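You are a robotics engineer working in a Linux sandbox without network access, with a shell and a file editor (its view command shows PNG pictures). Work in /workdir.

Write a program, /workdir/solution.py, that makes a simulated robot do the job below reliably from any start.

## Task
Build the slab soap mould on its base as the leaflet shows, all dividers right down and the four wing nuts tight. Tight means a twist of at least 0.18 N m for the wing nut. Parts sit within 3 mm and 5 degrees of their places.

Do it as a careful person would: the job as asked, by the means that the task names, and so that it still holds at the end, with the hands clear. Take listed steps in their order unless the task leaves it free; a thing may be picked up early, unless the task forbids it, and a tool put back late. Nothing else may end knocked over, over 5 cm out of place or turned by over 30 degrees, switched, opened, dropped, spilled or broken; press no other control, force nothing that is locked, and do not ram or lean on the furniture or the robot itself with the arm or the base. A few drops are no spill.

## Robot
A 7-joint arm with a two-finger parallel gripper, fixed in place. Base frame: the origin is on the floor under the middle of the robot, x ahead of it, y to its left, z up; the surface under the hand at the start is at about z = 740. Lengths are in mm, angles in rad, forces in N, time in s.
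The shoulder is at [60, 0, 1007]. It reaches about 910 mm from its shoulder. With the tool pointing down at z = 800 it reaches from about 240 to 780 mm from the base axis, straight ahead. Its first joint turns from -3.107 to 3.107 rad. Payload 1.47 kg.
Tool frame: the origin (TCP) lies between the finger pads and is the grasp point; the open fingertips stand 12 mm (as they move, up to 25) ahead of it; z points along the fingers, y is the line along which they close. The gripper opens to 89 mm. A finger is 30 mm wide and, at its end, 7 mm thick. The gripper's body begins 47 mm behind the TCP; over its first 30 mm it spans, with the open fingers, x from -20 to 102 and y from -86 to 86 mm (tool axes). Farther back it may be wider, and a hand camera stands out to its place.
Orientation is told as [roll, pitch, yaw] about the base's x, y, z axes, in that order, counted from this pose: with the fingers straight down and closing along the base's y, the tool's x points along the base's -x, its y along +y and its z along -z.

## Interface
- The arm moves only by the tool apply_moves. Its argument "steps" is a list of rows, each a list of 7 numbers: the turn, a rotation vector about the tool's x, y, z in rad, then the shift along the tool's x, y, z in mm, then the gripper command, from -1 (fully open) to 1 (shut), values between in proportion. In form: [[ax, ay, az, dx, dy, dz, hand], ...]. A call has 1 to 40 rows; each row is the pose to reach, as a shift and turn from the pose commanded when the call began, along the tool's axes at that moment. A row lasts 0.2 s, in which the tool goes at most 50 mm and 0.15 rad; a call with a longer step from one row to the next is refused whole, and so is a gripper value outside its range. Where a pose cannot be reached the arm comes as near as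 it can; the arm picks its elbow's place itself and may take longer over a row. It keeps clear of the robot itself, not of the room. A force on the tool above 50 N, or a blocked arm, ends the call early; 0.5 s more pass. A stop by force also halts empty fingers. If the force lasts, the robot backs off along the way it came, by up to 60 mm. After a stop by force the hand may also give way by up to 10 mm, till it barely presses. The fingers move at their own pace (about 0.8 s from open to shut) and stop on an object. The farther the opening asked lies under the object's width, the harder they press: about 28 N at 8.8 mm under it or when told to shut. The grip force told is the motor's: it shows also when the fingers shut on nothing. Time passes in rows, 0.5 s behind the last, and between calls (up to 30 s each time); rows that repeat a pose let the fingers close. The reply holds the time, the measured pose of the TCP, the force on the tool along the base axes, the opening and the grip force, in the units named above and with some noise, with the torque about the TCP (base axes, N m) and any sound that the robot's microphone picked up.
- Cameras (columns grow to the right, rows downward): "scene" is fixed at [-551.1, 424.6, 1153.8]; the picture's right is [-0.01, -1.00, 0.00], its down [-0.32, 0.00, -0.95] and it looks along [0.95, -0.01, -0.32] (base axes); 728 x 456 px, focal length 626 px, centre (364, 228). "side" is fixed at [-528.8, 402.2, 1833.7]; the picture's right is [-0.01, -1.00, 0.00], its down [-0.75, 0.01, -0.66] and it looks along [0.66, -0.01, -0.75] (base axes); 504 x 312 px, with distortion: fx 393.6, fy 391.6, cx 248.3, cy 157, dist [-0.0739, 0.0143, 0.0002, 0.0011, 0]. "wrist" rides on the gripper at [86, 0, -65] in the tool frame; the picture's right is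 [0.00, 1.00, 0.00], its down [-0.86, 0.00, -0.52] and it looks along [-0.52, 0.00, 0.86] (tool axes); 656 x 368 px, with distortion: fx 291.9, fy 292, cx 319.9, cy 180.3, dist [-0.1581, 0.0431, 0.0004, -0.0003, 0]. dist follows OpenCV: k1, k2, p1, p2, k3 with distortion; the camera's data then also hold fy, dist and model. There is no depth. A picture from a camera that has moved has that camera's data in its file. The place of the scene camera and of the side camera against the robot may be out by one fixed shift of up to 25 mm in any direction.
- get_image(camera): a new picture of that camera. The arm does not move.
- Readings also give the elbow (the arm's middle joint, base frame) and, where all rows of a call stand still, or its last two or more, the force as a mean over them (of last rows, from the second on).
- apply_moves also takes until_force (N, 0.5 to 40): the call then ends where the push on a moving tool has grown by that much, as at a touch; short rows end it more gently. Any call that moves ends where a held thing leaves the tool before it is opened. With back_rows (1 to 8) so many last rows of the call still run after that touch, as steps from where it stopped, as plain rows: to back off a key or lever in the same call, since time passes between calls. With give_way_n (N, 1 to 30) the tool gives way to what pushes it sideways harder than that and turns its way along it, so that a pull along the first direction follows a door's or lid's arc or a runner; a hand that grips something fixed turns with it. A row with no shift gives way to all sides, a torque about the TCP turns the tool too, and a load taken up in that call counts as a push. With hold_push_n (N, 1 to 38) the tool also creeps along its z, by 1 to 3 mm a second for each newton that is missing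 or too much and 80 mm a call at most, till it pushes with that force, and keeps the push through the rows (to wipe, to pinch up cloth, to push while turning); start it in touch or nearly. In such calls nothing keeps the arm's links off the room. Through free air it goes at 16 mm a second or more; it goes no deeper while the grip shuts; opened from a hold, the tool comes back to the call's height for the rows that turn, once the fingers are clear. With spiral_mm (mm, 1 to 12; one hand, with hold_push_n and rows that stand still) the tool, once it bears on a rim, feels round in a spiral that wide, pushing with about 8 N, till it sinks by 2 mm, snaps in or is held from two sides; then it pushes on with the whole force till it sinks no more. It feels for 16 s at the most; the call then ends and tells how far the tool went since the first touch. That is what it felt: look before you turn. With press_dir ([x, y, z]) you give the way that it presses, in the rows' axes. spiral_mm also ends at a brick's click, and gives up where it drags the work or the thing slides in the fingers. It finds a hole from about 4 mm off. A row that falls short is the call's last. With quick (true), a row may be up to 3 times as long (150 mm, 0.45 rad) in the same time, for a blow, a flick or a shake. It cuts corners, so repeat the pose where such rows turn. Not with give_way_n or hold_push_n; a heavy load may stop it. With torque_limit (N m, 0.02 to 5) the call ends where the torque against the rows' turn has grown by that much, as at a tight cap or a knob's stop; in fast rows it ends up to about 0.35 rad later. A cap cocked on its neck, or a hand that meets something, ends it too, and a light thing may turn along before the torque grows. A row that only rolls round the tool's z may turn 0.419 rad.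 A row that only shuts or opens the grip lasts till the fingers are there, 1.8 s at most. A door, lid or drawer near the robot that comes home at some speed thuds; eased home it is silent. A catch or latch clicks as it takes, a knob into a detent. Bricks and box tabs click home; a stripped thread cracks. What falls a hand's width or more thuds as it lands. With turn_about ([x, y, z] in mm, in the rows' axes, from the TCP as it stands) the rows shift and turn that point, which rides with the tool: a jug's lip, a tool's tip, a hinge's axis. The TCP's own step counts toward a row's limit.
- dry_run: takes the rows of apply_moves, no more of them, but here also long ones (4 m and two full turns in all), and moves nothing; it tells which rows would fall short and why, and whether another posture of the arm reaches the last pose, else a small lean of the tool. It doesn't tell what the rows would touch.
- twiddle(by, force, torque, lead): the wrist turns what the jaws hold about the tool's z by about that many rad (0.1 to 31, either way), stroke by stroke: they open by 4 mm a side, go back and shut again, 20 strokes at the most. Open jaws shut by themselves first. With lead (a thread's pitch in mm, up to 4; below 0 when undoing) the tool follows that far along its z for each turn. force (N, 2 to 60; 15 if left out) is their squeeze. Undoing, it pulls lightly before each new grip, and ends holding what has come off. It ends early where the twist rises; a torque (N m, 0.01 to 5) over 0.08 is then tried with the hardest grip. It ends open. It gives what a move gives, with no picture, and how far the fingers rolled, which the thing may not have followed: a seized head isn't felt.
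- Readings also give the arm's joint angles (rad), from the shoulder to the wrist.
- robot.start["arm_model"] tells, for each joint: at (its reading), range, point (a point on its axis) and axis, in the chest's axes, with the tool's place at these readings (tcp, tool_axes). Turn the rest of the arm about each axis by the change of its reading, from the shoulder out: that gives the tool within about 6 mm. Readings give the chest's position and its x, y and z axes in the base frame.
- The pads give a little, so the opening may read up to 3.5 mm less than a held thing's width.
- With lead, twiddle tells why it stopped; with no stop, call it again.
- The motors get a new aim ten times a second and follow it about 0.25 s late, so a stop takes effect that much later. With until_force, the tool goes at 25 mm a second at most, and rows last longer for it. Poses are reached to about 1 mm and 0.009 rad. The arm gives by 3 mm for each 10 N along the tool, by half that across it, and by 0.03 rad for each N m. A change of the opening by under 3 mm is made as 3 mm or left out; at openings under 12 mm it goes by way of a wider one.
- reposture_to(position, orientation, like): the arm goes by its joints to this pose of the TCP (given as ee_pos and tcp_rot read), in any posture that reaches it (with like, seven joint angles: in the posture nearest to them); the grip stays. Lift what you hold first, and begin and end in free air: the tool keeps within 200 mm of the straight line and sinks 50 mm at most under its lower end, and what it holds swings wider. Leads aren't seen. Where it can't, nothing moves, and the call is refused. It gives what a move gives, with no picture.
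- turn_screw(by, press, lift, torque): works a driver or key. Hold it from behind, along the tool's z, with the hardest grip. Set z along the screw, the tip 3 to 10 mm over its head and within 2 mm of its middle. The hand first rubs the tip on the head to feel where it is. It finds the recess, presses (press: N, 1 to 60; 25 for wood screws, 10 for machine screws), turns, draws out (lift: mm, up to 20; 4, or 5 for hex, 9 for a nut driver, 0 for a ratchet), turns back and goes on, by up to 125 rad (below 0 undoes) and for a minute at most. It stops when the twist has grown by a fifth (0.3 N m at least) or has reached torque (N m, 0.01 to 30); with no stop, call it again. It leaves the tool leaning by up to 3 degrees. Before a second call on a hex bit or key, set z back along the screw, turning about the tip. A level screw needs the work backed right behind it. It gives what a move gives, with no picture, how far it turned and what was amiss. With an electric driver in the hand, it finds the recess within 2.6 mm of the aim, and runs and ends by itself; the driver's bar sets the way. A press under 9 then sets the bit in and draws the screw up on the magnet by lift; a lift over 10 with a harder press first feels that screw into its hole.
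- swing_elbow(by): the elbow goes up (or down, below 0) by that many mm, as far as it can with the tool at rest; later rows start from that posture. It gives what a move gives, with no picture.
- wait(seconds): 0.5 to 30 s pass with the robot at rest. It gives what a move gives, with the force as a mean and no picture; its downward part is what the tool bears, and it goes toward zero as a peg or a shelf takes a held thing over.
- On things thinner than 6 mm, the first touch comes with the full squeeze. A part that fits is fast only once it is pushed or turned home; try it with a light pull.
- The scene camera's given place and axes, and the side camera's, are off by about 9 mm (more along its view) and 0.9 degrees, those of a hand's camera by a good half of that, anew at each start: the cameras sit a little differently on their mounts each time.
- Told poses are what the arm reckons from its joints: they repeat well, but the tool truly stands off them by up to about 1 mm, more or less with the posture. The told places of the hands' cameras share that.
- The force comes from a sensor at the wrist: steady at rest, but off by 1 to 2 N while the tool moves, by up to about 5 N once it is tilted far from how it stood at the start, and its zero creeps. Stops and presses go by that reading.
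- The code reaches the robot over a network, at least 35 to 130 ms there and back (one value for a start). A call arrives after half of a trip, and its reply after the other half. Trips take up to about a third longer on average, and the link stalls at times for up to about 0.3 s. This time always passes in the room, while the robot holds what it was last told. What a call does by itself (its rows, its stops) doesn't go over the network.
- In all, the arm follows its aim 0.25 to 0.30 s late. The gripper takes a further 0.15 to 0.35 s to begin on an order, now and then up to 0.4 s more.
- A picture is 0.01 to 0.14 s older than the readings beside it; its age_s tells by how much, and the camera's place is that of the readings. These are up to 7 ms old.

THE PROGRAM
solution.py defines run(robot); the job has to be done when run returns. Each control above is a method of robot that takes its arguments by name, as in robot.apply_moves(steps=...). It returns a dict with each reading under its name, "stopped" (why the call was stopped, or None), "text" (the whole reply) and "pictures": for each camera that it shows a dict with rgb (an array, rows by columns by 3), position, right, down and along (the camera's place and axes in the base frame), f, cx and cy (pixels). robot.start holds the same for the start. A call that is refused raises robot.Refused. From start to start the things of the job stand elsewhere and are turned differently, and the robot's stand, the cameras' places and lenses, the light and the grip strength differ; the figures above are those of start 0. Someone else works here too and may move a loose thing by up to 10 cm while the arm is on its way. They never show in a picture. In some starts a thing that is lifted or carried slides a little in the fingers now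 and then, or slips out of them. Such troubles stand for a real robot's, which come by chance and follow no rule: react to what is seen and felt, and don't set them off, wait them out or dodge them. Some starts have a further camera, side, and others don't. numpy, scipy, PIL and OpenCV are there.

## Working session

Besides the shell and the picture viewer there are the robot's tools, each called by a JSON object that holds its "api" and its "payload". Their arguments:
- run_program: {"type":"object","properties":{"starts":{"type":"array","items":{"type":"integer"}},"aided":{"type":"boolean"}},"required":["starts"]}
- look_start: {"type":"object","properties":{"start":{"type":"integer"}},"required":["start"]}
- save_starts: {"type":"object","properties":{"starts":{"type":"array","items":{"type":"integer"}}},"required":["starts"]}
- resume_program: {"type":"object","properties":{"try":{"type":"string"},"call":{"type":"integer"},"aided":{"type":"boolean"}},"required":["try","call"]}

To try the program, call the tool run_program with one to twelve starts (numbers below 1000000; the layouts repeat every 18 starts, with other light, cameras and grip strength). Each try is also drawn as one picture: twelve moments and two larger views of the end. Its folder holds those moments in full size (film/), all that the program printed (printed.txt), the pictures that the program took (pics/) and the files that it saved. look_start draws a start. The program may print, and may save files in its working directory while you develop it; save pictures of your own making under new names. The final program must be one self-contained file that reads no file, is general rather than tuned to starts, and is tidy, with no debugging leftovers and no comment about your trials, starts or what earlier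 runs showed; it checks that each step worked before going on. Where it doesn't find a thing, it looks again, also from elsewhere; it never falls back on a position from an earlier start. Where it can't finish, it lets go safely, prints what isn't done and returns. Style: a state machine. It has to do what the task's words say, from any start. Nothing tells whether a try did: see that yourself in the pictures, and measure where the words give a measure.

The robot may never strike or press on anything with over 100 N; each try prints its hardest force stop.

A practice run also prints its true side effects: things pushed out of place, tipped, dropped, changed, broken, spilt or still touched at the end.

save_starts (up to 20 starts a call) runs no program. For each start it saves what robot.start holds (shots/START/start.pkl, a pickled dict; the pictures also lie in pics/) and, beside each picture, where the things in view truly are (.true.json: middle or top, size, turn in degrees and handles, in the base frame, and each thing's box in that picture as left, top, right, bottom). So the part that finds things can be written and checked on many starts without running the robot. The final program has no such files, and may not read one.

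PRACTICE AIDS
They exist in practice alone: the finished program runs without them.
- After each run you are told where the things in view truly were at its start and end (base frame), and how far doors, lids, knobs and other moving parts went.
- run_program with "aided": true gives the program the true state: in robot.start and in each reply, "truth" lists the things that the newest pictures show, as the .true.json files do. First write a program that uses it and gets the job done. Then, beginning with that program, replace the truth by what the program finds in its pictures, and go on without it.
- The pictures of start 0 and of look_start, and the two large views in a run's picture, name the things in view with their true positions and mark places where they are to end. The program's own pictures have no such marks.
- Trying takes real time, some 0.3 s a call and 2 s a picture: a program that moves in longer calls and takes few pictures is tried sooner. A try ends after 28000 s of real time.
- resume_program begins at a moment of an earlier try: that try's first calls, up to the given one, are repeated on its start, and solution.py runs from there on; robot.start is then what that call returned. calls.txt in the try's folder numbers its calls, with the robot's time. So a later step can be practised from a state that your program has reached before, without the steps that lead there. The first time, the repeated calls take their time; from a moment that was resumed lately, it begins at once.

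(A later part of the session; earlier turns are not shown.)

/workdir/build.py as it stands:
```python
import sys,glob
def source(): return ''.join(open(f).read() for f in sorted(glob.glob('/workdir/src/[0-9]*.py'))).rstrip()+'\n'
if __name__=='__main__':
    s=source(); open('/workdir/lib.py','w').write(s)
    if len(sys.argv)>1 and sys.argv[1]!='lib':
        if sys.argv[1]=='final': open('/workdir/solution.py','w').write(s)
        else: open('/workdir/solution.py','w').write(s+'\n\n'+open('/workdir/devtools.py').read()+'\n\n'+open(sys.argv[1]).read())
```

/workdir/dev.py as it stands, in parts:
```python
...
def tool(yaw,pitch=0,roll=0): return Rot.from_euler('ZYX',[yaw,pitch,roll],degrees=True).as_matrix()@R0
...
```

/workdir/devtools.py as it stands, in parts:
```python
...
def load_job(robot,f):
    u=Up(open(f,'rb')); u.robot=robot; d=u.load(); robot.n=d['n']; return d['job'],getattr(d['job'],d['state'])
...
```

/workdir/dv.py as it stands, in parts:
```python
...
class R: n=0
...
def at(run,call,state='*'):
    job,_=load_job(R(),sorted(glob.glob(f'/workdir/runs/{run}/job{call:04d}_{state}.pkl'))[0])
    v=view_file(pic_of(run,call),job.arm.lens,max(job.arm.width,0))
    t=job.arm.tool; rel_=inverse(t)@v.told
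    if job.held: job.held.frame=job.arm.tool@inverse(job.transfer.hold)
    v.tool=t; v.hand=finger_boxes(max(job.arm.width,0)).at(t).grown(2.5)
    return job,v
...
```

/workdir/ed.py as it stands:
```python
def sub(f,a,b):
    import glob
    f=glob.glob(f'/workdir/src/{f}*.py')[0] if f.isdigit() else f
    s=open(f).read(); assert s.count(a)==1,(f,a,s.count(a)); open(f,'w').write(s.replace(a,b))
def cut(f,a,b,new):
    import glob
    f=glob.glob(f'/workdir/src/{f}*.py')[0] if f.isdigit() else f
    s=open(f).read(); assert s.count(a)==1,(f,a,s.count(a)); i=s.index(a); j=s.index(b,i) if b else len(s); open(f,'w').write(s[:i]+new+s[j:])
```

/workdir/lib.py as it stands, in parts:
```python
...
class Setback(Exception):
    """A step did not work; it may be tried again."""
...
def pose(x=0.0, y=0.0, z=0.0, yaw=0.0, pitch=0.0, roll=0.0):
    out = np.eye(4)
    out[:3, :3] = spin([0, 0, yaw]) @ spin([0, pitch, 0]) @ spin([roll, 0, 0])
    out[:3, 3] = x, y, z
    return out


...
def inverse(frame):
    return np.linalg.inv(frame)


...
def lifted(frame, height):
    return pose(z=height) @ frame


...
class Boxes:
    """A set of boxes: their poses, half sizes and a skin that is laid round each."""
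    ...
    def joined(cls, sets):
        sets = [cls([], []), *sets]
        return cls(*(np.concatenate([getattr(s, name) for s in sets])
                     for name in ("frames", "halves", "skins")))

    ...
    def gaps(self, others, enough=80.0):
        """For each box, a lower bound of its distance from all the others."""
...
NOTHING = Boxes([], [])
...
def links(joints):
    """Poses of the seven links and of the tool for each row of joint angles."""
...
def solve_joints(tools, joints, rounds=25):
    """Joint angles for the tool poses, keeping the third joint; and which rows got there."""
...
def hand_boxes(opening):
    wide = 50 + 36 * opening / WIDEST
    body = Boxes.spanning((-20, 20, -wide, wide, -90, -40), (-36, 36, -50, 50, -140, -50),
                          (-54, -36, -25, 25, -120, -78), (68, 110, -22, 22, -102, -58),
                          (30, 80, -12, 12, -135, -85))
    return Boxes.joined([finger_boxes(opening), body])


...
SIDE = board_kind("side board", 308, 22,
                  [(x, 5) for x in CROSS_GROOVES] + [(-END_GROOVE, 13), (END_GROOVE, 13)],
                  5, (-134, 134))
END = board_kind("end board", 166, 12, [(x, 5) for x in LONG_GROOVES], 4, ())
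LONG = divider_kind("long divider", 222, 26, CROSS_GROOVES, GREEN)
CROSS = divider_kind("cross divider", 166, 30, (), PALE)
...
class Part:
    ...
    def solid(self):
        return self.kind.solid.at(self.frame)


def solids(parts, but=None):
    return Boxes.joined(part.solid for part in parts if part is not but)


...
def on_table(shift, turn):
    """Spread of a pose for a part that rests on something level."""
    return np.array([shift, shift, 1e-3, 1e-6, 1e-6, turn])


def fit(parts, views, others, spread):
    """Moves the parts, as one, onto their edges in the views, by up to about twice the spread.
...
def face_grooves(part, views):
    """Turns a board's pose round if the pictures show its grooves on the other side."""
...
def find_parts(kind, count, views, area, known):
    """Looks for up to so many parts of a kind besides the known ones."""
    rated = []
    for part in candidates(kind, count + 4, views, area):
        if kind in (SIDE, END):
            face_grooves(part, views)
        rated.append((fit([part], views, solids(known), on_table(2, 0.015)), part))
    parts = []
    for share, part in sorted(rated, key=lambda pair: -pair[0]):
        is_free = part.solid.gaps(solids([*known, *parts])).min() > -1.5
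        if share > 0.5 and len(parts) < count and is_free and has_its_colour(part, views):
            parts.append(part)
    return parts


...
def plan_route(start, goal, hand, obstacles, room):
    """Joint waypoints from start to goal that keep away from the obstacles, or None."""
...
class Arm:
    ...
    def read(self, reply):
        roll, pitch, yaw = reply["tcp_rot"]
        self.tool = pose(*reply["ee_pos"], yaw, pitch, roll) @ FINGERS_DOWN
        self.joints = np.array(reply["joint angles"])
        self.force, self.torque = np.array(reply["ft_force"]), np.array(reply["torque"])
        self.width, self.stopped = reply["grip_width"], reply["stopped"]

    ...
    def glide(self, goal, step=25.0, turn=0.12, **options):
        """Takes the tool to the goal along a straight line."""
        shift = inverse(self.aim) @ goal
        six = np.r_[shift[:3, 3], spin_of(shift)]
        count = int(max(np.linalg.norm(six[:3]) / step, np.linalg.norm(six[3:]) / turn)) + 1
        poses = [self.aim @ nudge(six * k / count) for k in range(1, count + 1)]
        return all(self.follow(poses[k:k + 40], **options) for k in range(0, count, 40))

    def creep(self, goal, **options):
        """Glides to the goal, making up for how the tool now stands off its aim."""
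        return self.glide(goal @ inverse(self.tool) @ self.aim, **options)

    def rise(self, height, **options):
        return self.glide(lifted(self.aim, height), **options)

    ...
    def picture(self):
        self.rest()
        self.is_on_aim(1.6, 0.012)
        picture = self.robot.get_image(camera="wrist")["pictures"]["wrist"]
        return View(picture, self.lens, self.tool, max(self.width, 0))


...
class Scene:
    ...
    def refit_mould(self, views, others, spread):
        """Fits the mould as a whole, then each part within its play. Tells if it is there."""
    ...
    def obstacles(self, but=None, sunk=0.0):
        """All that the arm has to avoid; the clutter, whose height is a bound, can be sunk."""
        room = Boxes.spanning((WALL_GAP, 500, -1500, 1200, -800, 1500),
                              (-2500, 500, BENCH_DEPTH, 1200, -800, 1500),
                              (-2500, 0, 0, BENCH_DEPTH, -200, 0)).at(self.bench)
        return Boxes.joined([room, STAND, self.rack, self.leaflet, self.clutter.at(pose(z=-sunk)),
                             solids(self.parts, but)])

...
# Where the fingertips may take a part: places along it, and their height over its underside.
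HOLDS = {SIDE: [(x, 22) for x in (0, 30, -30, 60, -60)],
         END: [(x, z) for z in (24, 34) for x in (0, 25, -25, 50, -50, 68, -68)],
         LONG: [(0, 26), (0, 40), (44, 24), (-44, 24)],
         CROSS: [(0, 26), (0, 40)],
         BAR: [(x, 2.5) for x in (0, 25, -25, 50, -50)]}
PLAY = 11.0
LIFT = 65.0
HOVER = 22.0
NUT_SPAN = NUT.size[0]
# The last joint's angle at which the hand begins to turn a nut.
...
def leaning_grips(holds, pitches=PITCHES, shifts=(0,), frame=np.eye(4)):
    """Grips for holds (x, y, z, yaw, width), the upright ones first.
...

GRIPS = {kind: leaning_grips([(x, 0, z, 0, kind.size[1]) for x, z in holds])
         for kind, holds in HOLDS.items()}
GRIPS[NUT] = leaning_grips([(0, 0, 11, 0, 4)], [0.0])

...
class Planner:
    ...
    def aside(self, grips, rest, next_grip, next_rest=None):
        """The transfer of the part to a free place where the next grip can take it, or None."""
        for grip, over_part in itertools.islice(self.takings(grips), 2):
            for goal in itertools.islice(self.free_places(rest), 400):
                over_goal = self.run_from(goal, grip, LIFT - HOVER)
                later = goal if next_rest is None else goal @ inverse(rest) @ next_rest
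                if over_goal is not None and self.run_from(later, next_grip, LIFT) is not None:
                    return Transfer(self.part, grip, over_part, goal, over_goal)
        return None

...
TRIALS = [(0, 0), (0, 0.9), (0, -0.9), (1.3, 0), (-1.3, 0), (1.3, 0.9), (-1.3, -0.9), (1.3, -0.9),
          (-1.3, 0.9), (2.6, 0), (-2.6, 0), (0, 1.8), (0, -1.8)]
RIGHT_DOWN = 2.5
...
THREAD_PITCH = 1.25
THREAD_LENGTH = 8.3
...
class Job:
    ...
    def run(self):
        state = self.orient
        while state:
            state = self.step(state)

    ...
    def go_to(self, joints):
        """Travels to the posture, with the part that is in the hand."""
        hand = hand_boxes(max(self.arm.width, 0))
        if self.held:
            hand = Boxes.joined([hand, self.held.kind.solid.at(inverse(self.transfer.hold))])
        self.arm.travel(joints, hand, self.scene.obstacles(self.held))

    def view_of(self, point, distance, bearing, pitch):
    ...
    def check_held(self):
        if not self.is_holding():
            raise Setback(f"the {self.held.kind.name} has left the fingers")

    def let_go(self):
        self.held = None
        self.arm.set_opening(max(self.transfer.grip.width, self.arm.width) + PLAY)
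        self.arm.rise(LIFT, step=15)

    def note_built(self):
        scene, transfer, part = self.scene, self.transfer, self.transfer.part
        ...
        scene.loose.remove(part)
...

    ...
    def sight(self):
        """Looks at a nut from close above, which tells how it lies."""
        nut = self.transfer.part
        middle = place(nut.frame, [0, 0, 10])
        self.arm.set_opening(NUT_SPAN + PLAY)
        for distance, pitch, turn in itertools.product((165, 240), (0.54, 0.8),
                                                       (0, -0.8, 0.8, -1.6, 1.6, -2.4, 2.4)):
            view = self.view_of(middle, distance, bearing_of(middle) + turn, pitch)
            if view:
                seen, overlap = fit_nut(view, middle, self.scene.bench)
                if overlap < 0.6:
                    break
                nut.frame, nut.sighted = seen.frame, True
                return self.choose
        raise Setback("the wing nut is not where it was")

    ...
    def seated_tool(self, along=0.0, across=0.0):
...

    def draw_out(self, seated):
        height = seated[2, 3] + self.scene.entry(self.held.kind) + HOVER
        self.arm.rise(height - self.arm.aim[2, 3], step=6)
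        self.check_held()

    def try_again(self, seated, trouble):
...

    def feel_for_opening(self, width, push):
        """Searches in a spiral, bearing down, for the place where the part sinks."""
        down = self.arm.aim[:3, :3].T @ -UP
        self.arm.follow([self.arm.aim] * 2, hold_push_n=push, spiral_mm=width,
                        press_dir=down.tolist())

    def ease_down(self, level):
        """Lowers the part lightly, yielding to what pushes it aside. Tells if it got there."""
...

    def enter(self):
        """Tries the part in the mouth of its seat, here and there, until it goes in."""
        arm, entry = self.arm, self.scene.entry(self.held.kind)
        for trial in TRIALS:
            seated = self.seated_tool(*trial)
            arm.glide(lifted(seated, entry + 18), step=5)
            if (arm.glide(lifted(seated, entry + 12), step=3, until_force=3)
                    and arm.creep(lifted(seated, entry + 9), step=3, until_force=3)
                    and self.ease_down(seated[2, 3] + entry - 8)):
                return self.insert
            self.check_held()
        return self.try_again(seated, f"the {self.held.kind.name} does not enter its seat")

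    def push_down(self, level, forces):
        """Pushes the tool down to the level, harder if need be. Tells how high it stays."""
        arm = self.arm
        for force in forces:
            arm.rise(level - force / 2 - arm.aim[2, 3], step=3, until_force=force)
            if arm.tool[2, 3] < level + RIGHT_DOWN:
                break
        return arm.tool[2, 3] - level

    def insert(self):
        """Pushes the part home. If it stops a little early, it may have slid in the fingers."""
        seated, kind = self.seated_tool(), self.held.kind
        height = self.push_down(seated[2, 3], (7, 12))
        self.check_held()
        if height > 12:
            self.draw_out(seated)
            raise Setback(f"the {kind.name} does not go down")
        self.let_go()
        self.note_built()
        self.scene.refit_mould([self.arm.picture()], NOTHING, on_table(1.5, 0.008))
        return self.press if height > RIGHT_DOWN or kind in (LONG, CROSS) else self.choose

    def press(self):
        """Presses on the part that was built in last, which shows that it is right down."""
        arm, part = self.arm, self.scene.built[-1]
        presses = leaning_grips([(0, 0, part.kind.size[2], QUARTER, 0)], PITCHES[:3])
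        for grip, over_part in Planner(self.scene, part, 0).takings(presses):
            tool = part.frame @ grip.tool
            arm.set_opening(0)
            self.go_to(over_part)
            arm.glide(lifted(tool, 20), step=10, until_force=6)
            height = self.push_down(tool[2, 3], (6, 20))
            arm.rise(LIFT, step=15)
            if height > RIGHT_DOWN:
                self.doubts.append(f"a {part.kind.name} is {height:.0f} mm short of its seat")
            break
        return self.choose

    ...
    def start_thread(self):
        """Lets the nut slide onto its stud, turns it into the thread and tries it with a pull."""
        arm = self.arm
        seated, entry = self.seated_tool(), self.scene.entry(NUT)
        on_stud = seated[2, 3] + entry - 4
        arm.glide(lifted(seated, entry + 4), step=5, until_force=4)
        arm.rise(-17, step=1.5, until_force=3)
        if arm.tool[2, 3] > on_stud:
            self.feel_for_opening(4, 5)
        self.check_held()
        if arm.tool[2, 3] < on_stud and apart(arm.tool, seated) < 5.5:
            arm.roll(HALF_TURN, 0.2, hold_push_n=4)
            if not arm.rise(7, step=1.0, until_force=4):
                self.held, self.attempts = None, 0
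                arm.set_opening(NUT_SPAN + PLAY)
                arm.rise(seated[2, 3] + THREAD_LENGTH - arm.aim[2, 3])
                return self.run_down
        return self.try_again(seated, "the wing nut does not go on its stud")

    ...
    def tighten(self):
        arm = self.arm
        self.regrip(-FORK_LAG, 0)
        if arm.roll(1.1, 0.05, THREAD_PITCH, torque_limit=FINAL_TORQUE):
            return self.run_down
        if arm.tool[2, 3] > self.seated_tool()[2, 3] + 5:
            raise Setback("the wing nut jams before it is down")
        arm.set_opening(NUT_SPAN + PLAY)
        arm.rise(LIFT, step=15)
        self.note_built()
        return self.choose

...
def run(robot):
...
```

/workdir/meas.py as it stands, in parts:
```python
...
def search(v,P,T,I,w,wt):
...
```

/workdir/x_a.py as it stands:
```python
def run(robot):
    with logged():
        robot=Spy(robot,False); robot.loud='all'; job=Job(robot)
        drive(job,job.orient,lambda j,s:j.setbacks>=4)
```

```bash
cd /workdir && cat > e1.py <<'EOF'
from ed import *
sub('50','''        if kind in (SIDE, END):
            face_grooves(part, views)
        rated''','''        if kind in (SIDE, END):
            fit([part], views, solids(known), on_table(2, 0.015))
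            face_grooves(part, views)
        rated''')
sub('75','''HOLDS = {SIDE: [(x, 22) for x in (0, 30, -30, 60, -60)],
         END: [(x, z) for z in (24, 34) for x in (0, 25, -25, 50, -50, 68, -68)],''',
'''HOLDS = {SIDE: [(x, z) for z in (12, 22) for x in (0, 30, -30, 60, -60)],
         END: [(x, z) for z in (12, 24, 34) for x in (0, 25, -25, 50, -50, 68, -68)],''')
sub('75','''LIFT = 65.0
HOVER = 22.0
''','''# How high a part is lifted, and how high it arrives over the mouth of its seat or over the bench.
LIFT = 65.0
HOVER = 36.0
DESCENT = 45.0
# How much lower than it was taken a part may come to hang in the fingers.
SAG = 27.0
''')
sub('75','LIFT - HOVER','DESCENT')
sub('75','''GRIPS = {kind: leaning_grips([(x, 0, z, 0, kind.size[1]) for x, z in holds])
         for kind, holds in HOLDS.items()}
''','''GRIPS = {kind: [grip for grip in leaning_grips([(x, 0, z, 0, kind.size[1]) for x, z in holds])
                if grip.hand.at(grip.tool).gaps(kind.solid).min() > 2]
         for kind, holds in HOLDS.items()}
''')
sub('80','''        hand = hand_boxes(max(self.arm.width, 0))
        if self.held:
            hand = Boxes.joined([hand, self.held.kind.solid.at(inverse(self.transfer.hold))])
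''','''        hand = hand_boxes(max(self.arm.width, 0))
        if self.held:
            hanging = inverse(self.transfer.hold) @ np.array([pose(), pose(z=-SAG)])
            hand = Boxes.joined([hand, self.held.kind.solid.at(hanging)])
''')
cut('80','''    def enter(self):''','''    def press(self):''','''    def enter(self):
        """Tries the part in the mouth of its seat, here and there, until it goes in."""
        arm, transfer, kind = self.arm, self.transfer, self.held.kind
        entry, seated = self.scene.entry(kind), self.seated_tool()
        arm.glide(lifted(seated, entry + HOVER - 4), step=5)
        for trial in TRIALS:
            seated = self.seated_tool(*trial)
            arm.glide(lifted(seated, max(entry + 18, arm.aim[2, 3] - seated[2, 3])), step=5)
            if not (arm.glide(lifted(seated, entry + 12), step=2.5, until_force=2.5)
                    and arm.creep(lifted(seated, entry + 9), step=3, until_force=3)):
                transfer.hold = lifted(transfer.hold, arm.tool[2, 3] - seated[2, 3] - entry)
                break
            if self.ease_down(seated[2, 3] + entry - 8):
                return self.insert
            self.check_held()
        return self.try_again(f"the {kind.name} does not enter its seat")

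    def push_down(self, level, forces):
        """Pushes down until something bears, harder if that is over the level. Tells how far."""
        arm = self.arm
        for force in forces:
            arm.rise(level - 10 - arm.aim[2, 3], step=3, until_force=force)
            if arm.tool[2, 3] < level + RIGHT_DOWN:
                break
        return arm.tool[2, 3] - level

    def insert(self):
        """Pushes the part home. If it stops early, it may have slid in the fingers."""
        kind = self.held.kind
        height = self.push_down(self.seated_tool()[2, 3], (7, 12))
        self.check_held()
        if height > SAG + 5:
            return self.try_again(f"the {kind.name} does not go down")
        self.let_go()
        self.note_built()
        self.scene.refit_mould([self.arm.picture()], NOTHING, on_table(1.5, 0.008))
        return self.press if height > RIGHT_DOWN or kind in (LONG, CROSS) else self.choose

''')
cut('80','''    def draw_out(self, seated):''','''    def feel_for_opening''','''    def try_again(self, trouble):
        """Draws the part out to where it is measured anew."""
        height = self.seated_tool()[2, 3] + self.scene.entry(self.held.kind) + HOVER
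        self.arm.rise(height - self.arm.aim[2, 3], step=6)
        self.check_held()
        if self.attempts >= 3:
            raise Setback(trouble)
        return self.align

''')
sub('80','self.try_again(seated, "the wing','self.try_again("the wing')
sub('80','''        if arm.tool[2, 3] > self.seated_tool()[2, 3] + 5:
            raise Setback("the wing nut jams before it is down")
''','''        if self.attempts * THREAD_PITCH / 2 < THREAD_LENGTH - 3:
            self.doubts.append("a wing nut jams before it is down")
''')
sub('80','if overlap < 0.6:','if overlap < 0.62:')
EOF
python3 e1.py && python3 build.py lib && cat > q32.py <<'EOF'
exec(open('dv.py').read())
for k,h in HOLDS.items(): print(k.name,len(GRIPS[k]),len(h)*14)
from multiprocessing import Pool
def one(run):
    out=[]
    for g in sorted(glob.glob(run+'/*_carry.pkl')):
        job,_=load_job(R(),g); T=job.transfer; arm=job.arm
        if not job.held: continue
        hanging = inverse(T.hold) @ np.array([pose(), pose(z=-SAG)])
        hand=Boxes.joined([hand_boxes(arm.width),job.held.kind.solid.at(hanging)])
        goal=T.over_goal
        if T.seat is not None:
            goal=solve_joints(lifted(links(goal)[:,7],14),[goal])[0][0]
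        ob=job.scene.obstacles(job.held)
        r=plan_route(arm.joints,goal,hand,ob,30); s='a'
        if r is None: r=plan_route(arm.joints,goal,hand,ob,12); s='b'
        out.append(job.held.kind.name[0]+(s+str(len(r)) if r else 'NONE'))
    return run[5:]+' '+' '.join(out)
print('\n'.join(Pool(2).map(one,sorted(glob.glob('runs/035*')))))
EOF
time python3 q32.py
```

```text
side board 124 140
end board 282 294
long divider 54 56
cross divider 28 28
clamp bar 70 70
035_start11 sa2 sa3 ea2 ea3 la3 la3 la3 la3 la3 la3 la3
035_start12 sa2 sa4 ea2 ea2 la4 la3 ca3 ca3 ca3 ca3 ca2 ca2 wa2 wa2 wa2 wa2 wa3 wa2
035_start13 sa2 sa2 ea2 ea2 la2 la3 ca3 ca3 ca3 ca2 ca2 ca2 wa2 wa2 wa2 wa2 wa2 wa2
035_start14 sa2 sa2 ea3 ea2 la3 la3 ca3 ca3 ca3 ca3 ca2 ca2 wa1 wa2 wa2 wa2 wa2 wa1 wa2 wa2 wa2 wa2
035_start15 sa2 sa2 ea3 ea2 la3 la3 ca3 ca3 ca3 ca3 ca3 ca2 wa2 wa2 wa2 wa1 wa2 wa2
035_start16 sa3 sa2 ea2 ea2 ea2 ea2 la3 la3 ca3 ca3 ca3 ca3 ca2 ca2 wa2 wa2 wa1 wa2 wa2 wa1 wa2 wa2
035_start17 sa2 sa2 ea2 ea2 la3 la3 ca3 ca3 ca4 ca3 ca3 ca2 wa2 wa2 wa2 wa2 wa2
035_start18 sa2 sa3 ea2 ea2 la3 la3 ca3 ca4 ca3 ca3 ca2 ca4 wa2 wa2 wa2 wa2 wa2 wa2 wa2 wa2 wa2 wa2
035_start19 sa2 sa3 ea2 ea2 la3 la3 ca3 ca3 ca3 ca3 ca3 ca3 wa2 wa2 wa2 wa2 wa2 wa2
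035_start20 sa2 sa2 ea2 ea2 la3 la3 ca2 ca3 ca2 ca3 ca3 ca4 wa2 wa3 wa1 wa2 wa2 wa2 wa2
035_start22 sa2 sa2 ea3 ea3 la3 la3 ca3 ca4 ca3 ca3 ca3 ca2 wa2 wa2 wa2 wa2 wa2 wa2
035_start23 sa2 sa2 ea2 ea2 lb2 la3 la3 la3 ca3 ca3 ca3 ca2 ca2 cb2 wa2 wa3 wa2 wa3 wa1 wa2 wa2
real	1m37.368s
user	2m49.980s
sys	0m5.311s
```

```bash
cd /workdir && python3 - <<'EOF'
import glob,re,collections
c=collections.Counter()
for f in sorted(glob.glob('runs/035*/log.txt')):
    st=''
    for l in open(f):
        if l.startswith('=='): st=l.split()[2]
        m=re.search(r"n=(\d+) \{'until_force': ([\d.]+)\}",l)
        if m and st in('enter','set_down','grasp'):
            stop='stop' in l.split('q=')[1] or 'touch' in l.split('q=')[1] or len(l.split(']')[-1].strip())>3
            c[st,m.group(2),stop]+=1
            if stop and st=='enter' and m.group(2)=='3': print(f[5:16],l[:125])
print(sorted(c.items()))
EOF
```

```text
035_start16 #155 apply_ n=5 {'until_force': 3} t=262 (0.7) p=[463.5, 454.3, 885.6] r=[0.005, 0.401, 0.838] F=[0.2, 0.5, -0.3] M=[-0.01, 0
035_start16 #194 apply_ n=14 {'until_force': 3} t=297 (0.8) p=[459.4, 448.1, 895.9] r=[0.0, 0.422, 0.832] F=[1.3, 1.8, 0.7] M=[0.06, -0.0
[(('enter', '1.8', False), 137), (('enter', '1.8', True), 495), (('enter', '3', False), 757), (('enter', '3', True), 2), (('grasp', '2', True), 32), (('grasp', '5', False), 231), (('grasp', '5', True), 2), (('set_down', '3', True), 34), (('set_down', '4', False), 34), (('set_down', '4', True), 2)]
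```

```bash
cd /workdir && python3 - <<'EOF'
from ed import *
sub('80','''        entry, seated = self.scene.entry(kind), self.seated_tool()
        arm.glide(lifted(seated, entry + HOVER - 4), step=5)
''','''        entry = self.scene.entry(kind)
''')
sub('80','step=2.5, until_force=2.5','step=3, until_force=3')
sub('80','''        """Tries the part in the mouth of its seat, here and there, until it goes in."""
''','''        """Tries the part in the mouth of its seat, here and there, until it goes in.

        If it touches well before the mouth, it has slid down in the fingers by that much.
        """
''')
EOF
python3 build.py x_a.py
```

```text
(no output)
```

{"api": "run_program", "payload": {"starts": [16,23,18,11,24,25,26,27,28,29,30,31], "aided": true}}

```text
start 16: the program ran to its end; ended at 1677 s after 916 calls; force stops 0; side effects: none; picture: runs/036_start16/film.png
truly, at the start (base frame, mm): mould base middle [391.0, 547.0, 791.0], turned -42.0 degrees; side board middle [175.0, 617.0, 765.0], turned -131.0 degrees; end board middle [70.0, 687.0, 765.0], turned -133.0 degrees; clamp bar middle [224.0, 447.0, 747.0], turned 52.0 degrees; side board middle [167.0, 691.0, 765.0], turned -133.0 degrees; end board middle [62.0, 768.0, 765.0], turned -134.0 degrees; clamp bar middle [363.0, 245.0, 747.0], turned 45.0 degrees; long divider middle [651.0, 320.0, 779.0], turned 49.0 degrees; long divider middle [675.0, 299.0, 779.0], turned 49.0 degrees; cross divider middle [554.0, 403.0, 779.0], turned 49.0 degrees; cross divider middle [578.0, 382.0, 779.0], turned 49.0 degrees; cross divider middle [603.0, 362.0, 779.0], turned 49.0 degrees; cross divider middle [627.0, 341.0, 779.0], turned 49.0 degrees; wing nut middle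 [458.0, 241.0, 748.0], turned -156.0 degrees; wing nut middle [529.0, 133.0, 750.0], turned 41.0 degrees; wing nut middle [412.0, 294.0, 750.0], turned 87.0 degrees
truly, at the end (base frame, mm): mould base middle [332.0, 481.0, 791.0], turned -42.0 degrees; side board middle [393.0, 548.0, 787.0], turned 138.0 degrees; end board middle [416.0, 404.0, 787.0], turned 48.0 degrees; clamp bar middle [234.0, 572.0, 819.0], turned 138.0 degrees; side board middle [271.0, 414.0, 787.0], turned -42.0 degrees; end board middle [248.0, 559.0, 787.0], turned -132.0 degrees; clamp bar middle [431.0, 391.0, 819.0], turned 138.0 degrees; long divider middle [351.0, 502.0, 795.0], turned 137.0 degrees; long divider middle [314.0, 462.0, 795.0], turned 137.0 degrees; cross divider middle [285.0, 527.0, 795.0], turned -133.0 degrees; cross divider middle [349.0, 467.0, 795.0], turned -132.0 degrees; cross divider middle [317.0, 497.0, 795.0], turned -133.0 degrees; cross divider middle [382.0, 438.0, 795.0], turned -132.0 degrees; wing nut middle [492.0, 457.0, 837.0], turned 106.0 degrees; wing nut middle [173.0, 505.0, 837.0], turned -48.0 degrees; wing nut middle [371.0, 324.0, 837.0], turned -75.0 degrees

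start 23: the program ran to its end; ended at 1691 s after 933 calls; force stops 0; side effects: none; picture: runs/036_start23/film.png
truly, at the start (base frame, mm): mould base middle [483.0, 57.0, 791.0], turned -83.0 degrees; side board middle [498.0, 278.0, 765.0], turned -179.0 degrees; end board middle [410.0, 388.0, 765.0], turned -179.0 degrees; clamp bar middle [290.0, 137.0, 747.0], turned -2.0 degrees; side board middle [440.0, 327.0, 765.0], turned -177.0 degrees; end board middle [385.0, 446.0, 765.0], turned 171.0 degrees; clamp bar middle [306.0, -113.0, 747.0], turned 172.0 degrees; long divider middle [536.0, -288.0, 779.0], turned 4.0 degrees; long divider middle [538.0, -320.0, 779.0], turned 4.0 degrees; cross divider middle [528.0, -161.0, 779.0], turned 4.0 degrees; cross divider middle [530.0, -192.0, 779.0], turned 4.0 degrees; cross divider middle [532.0, -224.0, 779.0], turned 4.0 degrees; cross divider middle [534.0, -256.0, 779.0], turned 4.0 degrees; wing nut middle [403.0, -218.0, 750.0], turned 2.0 degrees; wing nut middle [324.0, -370.0, 748.0], turned 9.0 degrees; wing nut middle [360.0, -273.0, 750.0], turned 22.0 degrees
truly, at the end (base frame, mm): mould base middle [483.0, 57.0, 791.0], turned -83.0 degrees; side board middle [393.0, 46.0, 787.0], turned -83.0 degrees; end board middle [470.0, 170.0, 787.0], turned -173.0 degrees; clamp bar middle [500.0, -76.0, 819.0], turned 97.0 degrees; side board middle [573.0, 68.0, 787.0], turned 97.0 degrees; end board middle [497.0, -55.0, 787.0], turned 7.0 degrees; clamp bar middle [468.0, 191.0, 819.0], turned -83.0 degrees; long divider middle [511.0, 61.0, 795.0], turned 97.0 degrees; long divider middle [457.0, 54.0, 795.0], turned 97.0 degrees; cross divider middle [476.0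, 123.0, 795.0], turned 7.0 degrees; cross divider middle [491.0, -8.0, 795.0], turned 7.0 degrees; cross divider middle [486.0, 35.0, 795.0], turned 7.0 degrees; cross divider middle [481.0, 79.0, 795.0], turned 7.0 degrees; wing nut middle [378.0, 179.0, 837.0], turned -91.0 degrees; wing nut middle [556.0, 201.0, 837.0], turned 81.0 degrees; wing nut middle [410.0, -87.0, 837.0], turned -134.0 degrees

start 18: the program ran to its end; ended at 1670 s after 948 calls; force stops 0; side effects: none; picture: runs/036_start18/film.png
truly, at the start (base frame, mm): mould base middle [361.0, 449.0, 791.0], turned -33.0 degrees; side board middle [170.0, 551.0, 765.0], turned -136.0 degrees; end board middle [138.0, 655.0, 765.0], turned -137.0 degrees; clamp bar middle [183.0, 356.0, 747.0], turned -139.0 degrees; side board middle [129.0, 591.0, 765.0], turned -137.0 degrees; end board middle [110.0, 711.0, 765.0], turned -123.0 degrees; clamp bar middle [366.0, 175.0, 747.0], turned 46.0 degrees; long divider middle [609.0, 194.0, 779.0], turned 42.0 degrees; long divider middle [631.0, 170.0, 779.0], turned 42.0 degrees; cross divider middle [523.0, 289.0, 779.0], turned 42.0 degrees; cross divider middle [545.0, 265.0, 779.0], turned 42.0 degrees; cross divider middle [566.0, 241.0, 779.0], turned 42.0 degrees; cross divider middle [588.0, 217.0, 779.0], turned 42.0 degrees; wing nut middle [378.0, 73.0, 748.0], turned 5.0 degrees; wing nut middle [472.0, 20.0, 748.0], turned -73.0 degrees; wing nut middle [500.0, 82.0, 750.0], turned 37.0 degrees
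truly, at the end (base frame, mm): mould base middle [360.0, 447.0, 791.0], turned -33.0 degrees; side board middle [311.0, 371.0, 787.0], turned -33.0 degrees; end board middle [265.0, 510.0, 787.0], turned -123.0 degrees; clamp bar middle [473.0, 375.0, 819.0], turned -33.0 degrees; side board middle [409.0, 523.0, 787.0], turned 147.0 degrees; end board middle [456.0, 385.0, 787.0], turned 57.0 degrees; clamp bar middle [248.0, 521.0, 819.0], turned 147.0 degrees; long divider middle [375.0, 470.0, 795.0], turned -33.0 degrees; long divider middle [346.0, 425.0, 795.0], turned -33.0 degrees; cross divider middle [416.0, 412.0, 795.0], turned 57.0 degrees; cross divider middle [342.0, 459.0, 795.0], turned 57.0 degrees; cross divider middle [306.0, 484.0, 795.0], turned 57.0 degrees; cross divider middle [379.0, 436.0, 795.0], turned 57.0 degrees; wing nut middle [424.0, 299.0, 837.0], turned -81.0 degrees; wing nut middle [296.0, 596.0, 837.0], turned 127.0 degrees; wing nut middle [198.0, 444.0, 837.0], turned -47.0 degrees

start 11: the program ran to its end; ended at 1567 s after 831 calls; force stops 0; side effects: none; picture: runs/036_start11/film.png
truly, at the start (base frame, mm): mould base middle [390.0, 487.0, 791.0], turned -43.0 degrees; side board middle [229.0, 623.0, 765.0], turned -137.0 degrees; end board middle [174.0, 715.0, 765.0], turned -128.0 degrees; clamp bar middle [247.0, 406.0, 747.0], turned 44.0 degrees; side board middle [129.0, 599.0, 765.0], turned -134.0 degrees; end board middle [123.0, 756.0, 765.0], turned -133.0 degrees; clamp bar middle [379.0, 191.0, 747.0], turned 51.0 degrees; long divider middle [645.0, 249.0, 779.0], turned 45.0 degrees; long divider middle [668.0, 226.0, 779.0], turned 45.0 degrees; cross divider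 middle [555.0, 339.0, 779.0], turned 45.0 degrees; cross divider middle [577.0, 317.0, 779.0], turned 45.0 degrees; cross divider middle [600.0, 294.0, 779.0], turned 45.0 degrees; cross divider middle [623.0, 271.0, 779.0], turned 45.0 degrees; wing nut middle [489.0, 200.0, 750.0], turned 43.0 degrees; wing nut middle [531.0, 73.0, 748.0], turned 19.0 degrees; wing nut middle [469.0, 257.0, 750.0], turned 31.0 degrees
truly, at the end (base frame, mm): mould base middle [369.0, 464.0, 791.0], turned -43.0 degrees; side board middle [308.0, 398.0, 787.0], turned -43.0 degrees; end board middle [453.0, 386.0, 787.0], turned 47.0 degrees; clamp bar middle [271.0, 555.0, 819.0], turned 137.0 degrees; side board middle [431.0, 530.0, 787.0], turned 137.0 degrees; end board middle [286.0, 541.0, 787.0], turned -133.0 degrees; clamp bar middle [467.0, 372.0, 819.0], turned 137.0 degrees; long divider middle [388.0, 483.0, 795.0], turned -43.0 degrees; long divider middle [351.0, 444.0, 795.0], turned 137.0 degrees; cross divider middle [322.0, 509.0, 795.0], turned -133.0 degrees; cross divider middle [386.0, 449.0, 795.0], turned 47.0 degrees; cross divider middle [418.0, 419.0, 795.0], turned 47.0 degrees; cross divider middle [354.0, 479.0, 795.0], turned 47.0 degrees; wing nut middle [406.0, 307.0, 837.0], turned -80.0 degrees; wing nut middle [529.0, 439.0, 837.0], turned -78.0 degrees; wing nut middle [210.0, 489.0, 837.0], turned -49.0 degrees

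start 24: the program ran to its end; ended at 1598 s after 856 calls; force stops 0; side effects: none; picture: runs/036_start24/film.png
truly, at the start (base frame, mm): mould base middle [456.0, 496.0, 791.0], turned -42.0 degrees; side board middle [270.0, 604.0, 765.0], turned -136.0 degrees; end board middle [188.0, 678.0, 765.0], turned -134.0 degrees; clamp bar middle [269.0, 404.0, 747.0], turned 51.0 degrees; side board middle [225.0, 624.0, 765.0], turned -133.0 degrees; end board middle [89.0, 644.0, 765.0], turned -142.0 degrees; clamp bar middle [454.0, 223.0, 747.0], turned 38.0 degrees; long divider middle [725.0, 226.0, 779.0], turned 56.0 degrees; long divider middle [752.0, 208.0, 779.0], turned 56.0 degrees; cross divider middle [619.0, 298.0, 779.0], turned 56.0 degrees; cross divider middle [646.0, 280.0, 779.0], turned 56.0 degrees; cross divider middle [672.0, 262.0, 779.0], turned 56.0 degrees; cross divider middle [699.0, 244.0, 779.0], turned 56.0 degrees; wing nut middle [522.0, 84.0, 748.0], turned -144.0 degrees; wing nut middle [624.0, 63.0, 750.0], turned 35.0 degrees; wing nut middle [589.0, 170.0, 750.0], turned 54.0 degrees
truly, at the end (base frame, mm): mould base middle [412.0, 444.0, 791.0], turned -42.0 degrees; side board middle [352.0, 378.0, 787.0], turned -42.0 degrees; end board middle [329.0, 521.0, 787.0], turned -132.0 degrees; clamp bar middle [313.0, 534.0, 819.0], turned 138.0 degrees; side board middle [473.0, 511.0, 787.0], turned 138.0 degrees; end board middle [497.0, 367.0, 787.0], turned 48.0 degrees; clamp bar middle [511.0, 354.0, 819.0], turned 138.0 degrees; long divider middle [431.0, 464.0, 795.0], turned 137.0 degrees; long divider middle [395.0, 424.0, 795.0], turned 137.0 degrees; cross divider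 middle [397.0, 460.0, 795.0], turned -132.0 degrees; cross divider middle [429.0, 430.0, 795.0], turned -132.0 degrees; cross divider middle [365.0, 489.0, 795.0], turned -132.0 degrees; cross divider middle [462.0, 400.0, 795.0], turned -132.0 degrees; wing nut middle [253.0, 468.0, 837.0], turned -54.0 degrees; wing nut middle [374.0, 601.0, 837.0], turned -58.0 degrees; wing nut middle [451.0, 287.0, 837.0], turned -81.0 degrees

start 25: the program ran to its end; ended at 1740 s after 933 calls; force stops 0; side effects: none; picture: runs/036_start25/film.png
truly, at the start (base frame, mm): mould base middle [361.0, 523.0, 791.0], turned -35.0 degrees; side board middle [177.0, 636.0, 765.0], turned -135.0 degrees; end board middle [60.0, 684.0, 765.0], turned -138.0 degrees; clamp bar middle [187.0, 436.0, 747.0], turned 37.0 degrees; side board middle [83.0, 634.0, 765.0], turned -133.0 degrees; end board middle [27.0, 722.0, 765.0], turned -127.0 degrees; clamp bar middle [353.0, 264.0, 747.0], turned 37.0 degrees; long divider middle [625.0, 263.0, 779.0], turned 47.0 degrees; long divider middle [648.0, 241.0, 779.0], turned 47.0 degrees; cross divider middle [531.0, 351.0, 779.0], turned 47.0 degrees; cross divider middle [555.0, 329.0, 779.0], turned 47.0 degrees; cross divider middle [578.0, 307.0, 779.0], turned 47.0 degrees; cross divider middle [601.0, 285.0, 779.0], turned 47.0 degrees; wing nut middle [426.0, 128.0, 750.0], turned 0.0 degrees; wing nut middle [471.0, 69.0, 748.0], turned -38.0 degrees; wing nut middle [498.0, 188.0, 750.0], turned 66.0 degrees
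truly, at the end (base frame, mm): mould base middle [336.0, 486.0, 791.0], turned -34.0 degrees; side board middle [387.0, 561.0, 787.0], turned 146.0 degrees; end board middle [431.0, 422.0, 787.0], turned 56.0 degrees; clamp bar middle [225.0, 562.0, 819.0], turned 146.0 degrees; side board middle [285.0, 411.0, 787.0], turned -34.0 degrees; end board middle [242.0, 551.0, 787.0], turned -124.0 degrees; clamp bar middle [447.0, 411.0, 819.0], turned 146.0 degrees; long divider middle [352.0, 509.0, 795.0], turned 146.0 degrees; long divider middle [322.0, 464.0, 795.0], turned 146.0 degrees; cross divider middle [283.0, 524.0, 795.0], turned -124.0 degrees; cross divider middle [355.0, 475.0, 795.0], turned -124.0 degrees; cross divider middle [391.0, 450.0, 795.0], turned -124.0 degrees; cross divider middle [319.0, 499.0, 795.0], turned -124.0 degrees; wing nut middle [175.0, 487.0, 837.0], turned -47.0 degrees; wing nut middle [277.0, 636.0, 837.0], turned -49.0 degrees; wing nut middle [396.0, 336.0, 837.0], turned -73.0 degrees

start 26: the program ran to its end; ended at 1872 s after 1037 calls; force stops 0; side effects: none; picture: runs/036_start26/film.png
truly, at the start (base frame, mm): mould base middle [363.0, 505.0, 791.0], turned -47.0 degrees; side board middle [186.0, 616.0, 765.0], turned 42.0 degrees; end board middle [135.0, 745.0, 765.0], turned -136.0 degrees; clamp bar middle [213.0, 429.0, 747.0], turned 42.0 degrees; side board middle [173.0, 689.0, 765.0], turned -130.0 degrees; end board middle [149.0, 821.0, 765.0], turned -126.0 degrees; clamp bar middle [374.0, 242.0, 747.0], turned 45.0 degrees; long divider middle [614.0, 298.0, 779.0], turned 45.0 degrees; long divider middle [636.0, 276.0, 779.0], turned 45.0 degrees; cross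 divider middle [523.0, 389.0, 779.0], turned 45.0 degrees; cross divider middle [546.0, 366.0, 779.0], turned 45.0 degrees; cross divider middle [569.0, 344.0, 779.0], turned 45.0 degrees; cross divider middle [591.0, 321.0, 779.0], turned 45.0 degrees; wing nut middle [448.0, 279.0, 748.0], turned 84.0 degrees; wing nut middle [587.0, 181.0, 750.0], turned 42.0 degrees; wing nut middle [517.0, 175.0, 750.0], turned 26.0 degrees
truly, at the end (base frame, mm): mould base middle [326.0, 471.0, 791.0], turned -47.0 degrees; side board middle [260.0, 411.0, 787.0], turned -47.0 degrees; end board middle [403.0, 387.0, 787.0], turned 42.0 degrees; clamp bar middle [235.0, 570.0, 819.0], turned 133.0 degrees; side board middle [392.0, 532.0, 787.0], turned 133.0 degrees; end board middle [248.0, 555.0, 787.0], turned -137.0 degrees; clamp bar middle [416.0, 372.0, 819.0], turned 133.0 degrees; long divider middle [346.0, 490.0, 795.0], turned 133.0 degrees; long divider middle [306.0, 453.0, 795.0], turned 133.0 degrees; cross divider middle [281.0, 520.0, 795.0], turned -137.0 degrees; cross divider middle [371.0, 423.0, 795.0], turned -137.0 degrees; cross divider middle [311.0, 488.0, 795.0], turned -137.0 degrees; cross divider middle [341.0, 455.0, 795.0], turned -137.0 degrees; wing nut middle [482.0, 433.0, 837.0], turned -75.0 degrees; wing nut middle [350.0, 312.0, 837.0], turned -73.0 degrees; wing nut middle [169.0, 509.0, 837.0], turned -48.0 degrees

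start 27: the program ran to its end; ended at 1473 s after 789 calls; force stops 0; side effects: none; picture: runs/036_start27/film.png
truly, at the start (base frame, mm): mould base middle [395.0, 406.0, 791.0], turned -42.0 degrees; side board middle [242.0, 528.0, 765.0], turned -137.0 degrees; end board middle [155.0, 604.0, 765.0], turned -140.0 degrees; clamp bar middle [221.0, 313.0, 747.0], turned -135.0 degrees; side board middle [225.0, 598.0, 765.0], turned -133.0 degrees; end board middle [125.0, 685.0, 765.0], turned -135.0 degrees; clamp bar middle [360.0, 104.0, 747.0], turned 45.0 degrees; long divider middle [659.0, 175.0, 779.0], turned 23.0 degrees; long divider middle [671.0, 145.0, 779.0], turned 23.0 degrees; cross divider middle [608.0, 292.0, 779.0], turned 23.0 degrees; cross divider middle [620.0, 263.0, 779.0], turned 23.0 degrees; cross divider middle [633.0, 234.0, 779.0], turned 23.0 degrees; cross divider middle [646.0, 204.0, 779.0], turned 23.0 degrees; wing nut middle [469.0, 1.0, 750.0], turned 18.0 degrees; wing nut middle [511.0, -47.0, 750.0], turned 6.0 degrees; wing nut middle [424.0, 147.0, 748.0], turned -94.0 degrees
truly, at the end (base frame, mm): mould base middle [395.0, 405.0, 791.0], turned -42.0 degrees; side board middle [455.0, 472.0, 787.0], turned 138.0 degrees; end board middle [481.0, 329.0, 787.0], turned 48.0 degrees; clamp bar middle [295.0, 494.0, 819.0], turned -42.0 degrees; side board middle [335.0, 337.0, 787.0], turned -42.0 degrees; end board middle [310.0, 481.0, 787.0], turned -131.0 degrees; clamp bar middle [496.0, 316.0, 819.0], turned 138.0 degrees; long divider middle [377.0, 385.0, 795.0], turned -42.0 degrees; long divider middle [413.0, 425.0, 795.0], turned -42.0 degrees; cross divider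 middle [346.0, 449.0, 795.0], turned 48.0 degrees; cross divider middle [378.0, 420.0, 795.0], turned 48.0 degrees; cross divider middle [411.0, 390.0, 795.0], turned 48.0 degrees; cross divider middle [444.0, 361.0, 795.0], turned 48.0 degrees; wing nut middle [235.0, 427.0, 837.0], turned -51.0 degrees; wing nut middle [354.0, 561.0, 837.0], turned -58.0 degrees; wing nut middle [555.0, 383.0, 837.0], turned -81.0 degrees

start 28: the program ran to its end; ended at 1380 s after 731 calls; force stops 0; side effects: none; picture: runs/036_start28/film.png
truly, at the start (base frame, mm): mould base middle [570.0, 157.0, 791.0], turned -86.0 degrees; side board middle [488.0, 378.0, 765.0], turned 178.0 degrees; end board middle [433.0, 489.0, 765.0], turned 179.0 degrees; clamp bar middle [376.0, 206.0, 747.0], turned 11.0 degrees; side board middle [521.0, 443.0, 765.0], turned -180.0 degrees; end board middle [607.0, 541.0, 765.0], turned -180.0 degrees; clamp bar middle [352.0, -35.0, 747.0], turned -3.0 degrees; long divider middle [586.0, -181.0, 779.0], turned 12.0 degrees; long divider middle [593.0, -212.0, 779.0], turned 12.0 degrees; cross divider middle [561.0, -55.0, 779.0], turned 12.0 degrees; cross divider middle [567.0, -87.0, 779.0], turned 12.0 degrees; cross divider middle [573.0, -118.0, 779.0], turned 12.0 degrees; cross divider middle [580.0, -149.0, 779.0], turned 12.0 degrees; wing nut middle [338.0, -189.0, 750.0], turned -35.0 degrees; wing nut middle [333.0, -258.0, 748.0], turned 156.0 degrees; wing nut middle [439.0, -109.0, 750.0], turned -6.0 degrees
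truly, at the end (base frame, mm): mould base middle [568.0, 157.0, 791.0], turned -86.0 degrees; side board middle [479.0, 150.0, 787.0], turned -86.0 degrees; end board middle [560.0, 270.0, 787.0], turned -176.0 degrees; clamp bar middle [578.0, 23.0, 819.0], turned 94.0 degrees; side board middle [658.0, 163.0, 787.0], turned 94.0 degrees; end board middle [577.0, 43.0, 787.0], turned 4.0 degrees; clamp bar middle [559.0, 290.0, 819.0], turned 95.0 degrees; long divider middle [596.0, 159.0, 795.0], turned 94.0 degrees; long divider middle [542.0, 155.0, 795.0], turned 94.0 degrees; cross divider middle [565.0, 222.0, 795.0], turned -176.0 degrees; cross divider middle [574.0, 91.0, 795.0], turned -175.0 degrees; cross divider middle [571.0, 135.0, 795.0], turned -175.0 degrees; cross divider middle [568.0, 179.0, 795.0], turned -175.0 degrees; wing nut middle [668.0, 30.0, 837.0], turned 62.0 degrees; wing nut middle [649.0, 297.0, 837.0], turned -94.0 degrees; wing nut middle [469.0, 284.0, 837.0], turned 93.0 degrees

start 29: the program ran to its end; ended at 1658 s after 924 calls; force stops 0; side effects: none; picture: runs/036_start29/film.png
truly, at the start (base frame, mm): mould base middle [390.0, 487.0, 791.0], turned -43.0 degrees; side board middle [229.0, 623.0, 765.0], turned -137.0 degrees; end board middle [174.0, 715.0, 765.0], turned -128.0 degrees; clamp bar middle [247.0, 406.0, 747.0], turned 44.0 degrees; side board middle [129.0, 599.0, 765.0], turned -134.0 degrees; end board middle [123.0, 756.0, 765.0], turned -133.0 degrees; clamp bar middle [379.0, 191.0, 747.0], turned 51.0 degrees; long divider middle [645.0, 249.0, 779.0], turned 45.0 degrees; long divider middle [668.0, 226.0, 779.0], turned 45.0 degrees; cross divider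 middle [555.0, 339.0, 779.0], turned 45.0 degrees; cross divider middle [577.0, 317.0, 779.0], turned 45.0 degrees; cross divider middle [600.0, 294.0, 779.0], turned 45.0 degrees; cross divider middle [623.0, 271.0, 779.0], turned 45.0 degrees; wing nut middle [489.0, 200.0, 750.0], turned 43.0 degrees; wing nut middle [531.0, 73.0, 748.0], turned 19.0 degrees; wing nut middle [469.0, 257.0, 750.0], turned 31.0 degrees
truly, at the end (base frame, mm): mould base middle [363.0, 459.0, 791.0], turned -43.0 degrees; side board middle [301.0, 394.0, 787.0], turned -43.0 degrees; end board middle [446.0, 381.0, 787.0], turned 47.0 degrees; clamp bar middle [266.0, 551.0, 819.0], turned 137.0 degrees; side board middle [425.0, 525.0, 787.0], turned 137.0 degrees; end board middle [279.0, 537.0, 787.0], turned -133.0 degrees; clamp bar middle [460.0, 368.0, 819.0], turned 137.0 degrees; long divider middle [381.0, 479.0, 795.0], turned 137.0 degrees; long divider middle [344.0, 440.0, 795.0], turned 137.0 degrees; cross divider middle [315.0, 505.0, 795.0], turned 47.0 degrees; cross divider middle [379.0, 445.0, 795.0], turned 47.0 degrees; cross divider middle [347.0, 475.0, 795.0], turned 47.0 degrees; cross divider middle [411.0, 415.0, 795.0], turned 47.0 degrees; wing nut middle [399.0, 302.0, 837.0], turned -79.0 degrees; wing nut middle [522.0, 433.0, 837.0], turned 101.0 degrees; wing nut middle [203.0, 485.0, 837.0], turned -50.0 degrees

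start 30: the program ran to its end; ended at 1523 s after 817 calls; force stops 0; side effects: none; picture: runs/036_start30/film.png
truly, at the start (base frame, mm): mould base middle [453.0, 471.0, 791.0], turned -41.0 degrees; side board middle [259.0, 584.0, 765.0], turned -138.0 degrees; end board middle [250.0, 717.0, 765.0], turned -130.0 degrees; clamp bar middle [291.0, 385.0, 747.0], turned 54.0 degrees; side board middle [225.0, 617.0, 765.0], turned -135.0 degrees; end board middle [81.0, 645.0, 765.0], turned -140.0 degrees; clamp bar middle [447.0, 205.0, 747.0], turned 57.0 degrees; long divider middle [692.0, 232.0, 779.0], turned 32.0 degrees; long divider middle [709.0, 205.0, 779.0], turned 32.0 degrees; cross divider middle [625.0, 341.0, 779.0], turned 32.0 degrees; cross divider middle [641.0, 314.0, 779.0], turned 32.0 degrees; cross divider middle [658.0, 287.0, 779.0], turned 32.0 degrees; cross divider middle [675.0, 259.0, 779.0], turned 32.0 degrees; wing nut middle [555.0, 67.0, 750.0], turned 27.0 degrees; wing nut middle [586.0, 23.0, 748.0], turned -82.0 degrees; wing nut middle [552.0, 119.0, 750.0], turned 47.0 degrees
truly, at the end (base frame, mm): mould base middle [423.0, 436.0, 791.0], turned -41.0 degrees; side board middle [483.0, 505.0, 787.0], turned 139.0 degrees; end board middle [338.0, 512.0, 787.0], turned -131.0 degrees; clamp bar middle [323.0, 524.0, 819.0], turned 139.0 degrees; side board middle [364.0, 368.0, 787.0], turned -41.0 degrees; end board middle [509.0, 361.0, 787.0], turned 49.0 degrees; clamp bar middle [524.0, 349.0, 819.0], turned 139.0 degrees; long divider middle [406.0, 417.0, 795.0], turned -41.0 degrees; long divider middle [442.0, 457.0, 795.0], turned -41.0 degrees; cross divider middle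 [375.0, 481.0, 795.0], turned 49.0 degrees; cross divider middle [407.0, 452.0, 795.0], turned 49.0 degrees; cross divider middle [441.0, 423.0, 795.0], turned 49.0 degrees; cross divider middle [474.0, 394.0, 795.0], turned 49.0 degrees; wing nut middle [263.0, 457.0, 837.0], turned -57.0 degrees; wing nut middle [583.0, 416.0, 837.0], turned -82.0 degrees; wing nut middle [465.0, 280.0, 837.0], turned -84.0 degrees

start 31: the program ran to its end; ended at 371 s after 171 calls; force stops 0; side effects: none; picture: runs/036_start31/film.png
truly, at the start (base frame, mm): mould base middle [396.0, 560.0, 791.0], turned -48.0 degrees; side board middle [195.0, 642.0, 765.0], turned -134.0 degrees; end board middle [89.0, 705.0, 765.0], turned -136.0 degrees; clamp bar middle [213.0, 466.0, 747.0], turned 47.0 degrees; side board middle [180.0, 733.0, 765.0], turned -134.0 degrees; end board middle [104.0, 818.0, 765.0], turned -131.0 degrees; clamp bar middle [379.0, 267.0, 747.0], turned 49.0 degrees; long divider middle [692.0, 326.0, 779.0], turned 36.0 degrees; long divider middle [711.0, 300.0, 779.0], turned 36.0 degrees; cross divider middle [617.0, 430.0, 779.0], turned 36.0 degrees; cross divider middle [636.0, 404.0, 779.0], turned 36.0 degrees; cross divider middle [655.0, 378.0, 779.0], turned 36.0 degrees; cross divider middle [673.0, 352.0, 779.0], turned 36.0 degrees; wing nut middle [483.0, 290.0, 750.0], turned 6.0 degrees; wing nut middle [580.0, 178.0, 748.0], turned 178.0 degrees; wing nut middle [512.0, 187.0, 750.0], turned 38.0 degrees
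truly, at the end (base frame, mm): mould base middle [396.0, 560.0, 791.0], turned -48.0 degrees; side board middle [328.0, 501.0, 787.0], turned -48.0 degrees; end board middle [89.0, 705.0, 765.0], turned -136.0 degrees; clamp bar middle [213.0, 466.0, 747.0], turned 47.0 degrees; side board middle [180.0, 733.0, 765.0], turned -134.0 degrees; end board middle [104.0, 818.0, 765.0], turned -131.0 degrees; clamp bar middle [379.0, 267.0, 747.0], turned 49.0 degrees; long divider middle [692.0, 326.0, 779.0], turned 36.0 degrees; long divider middle [711.0, 300.0, 779.0], turned 36.0 degrees; cross divider middle [617.0, 430.0, 779.0], turned 36.0 degrees; cross divider middle [636.0, 404.0, 779.0], turned 36.0 degrees; cross divider middle [655.0, 378.0, 779.0], turned 36.0 degrees; cross divider middle [673.0, 352.0, 779.0], turned 36.0 degrees; wing nut middle [483.0, 290.0, 750.0], turned 6.0 degrees; wing nut middle [580.0, 178.0, 748.0], turned 178.0 degrees; wing nut middle [512.0, 187.0, 750.0], turned 38.0 degrees
```

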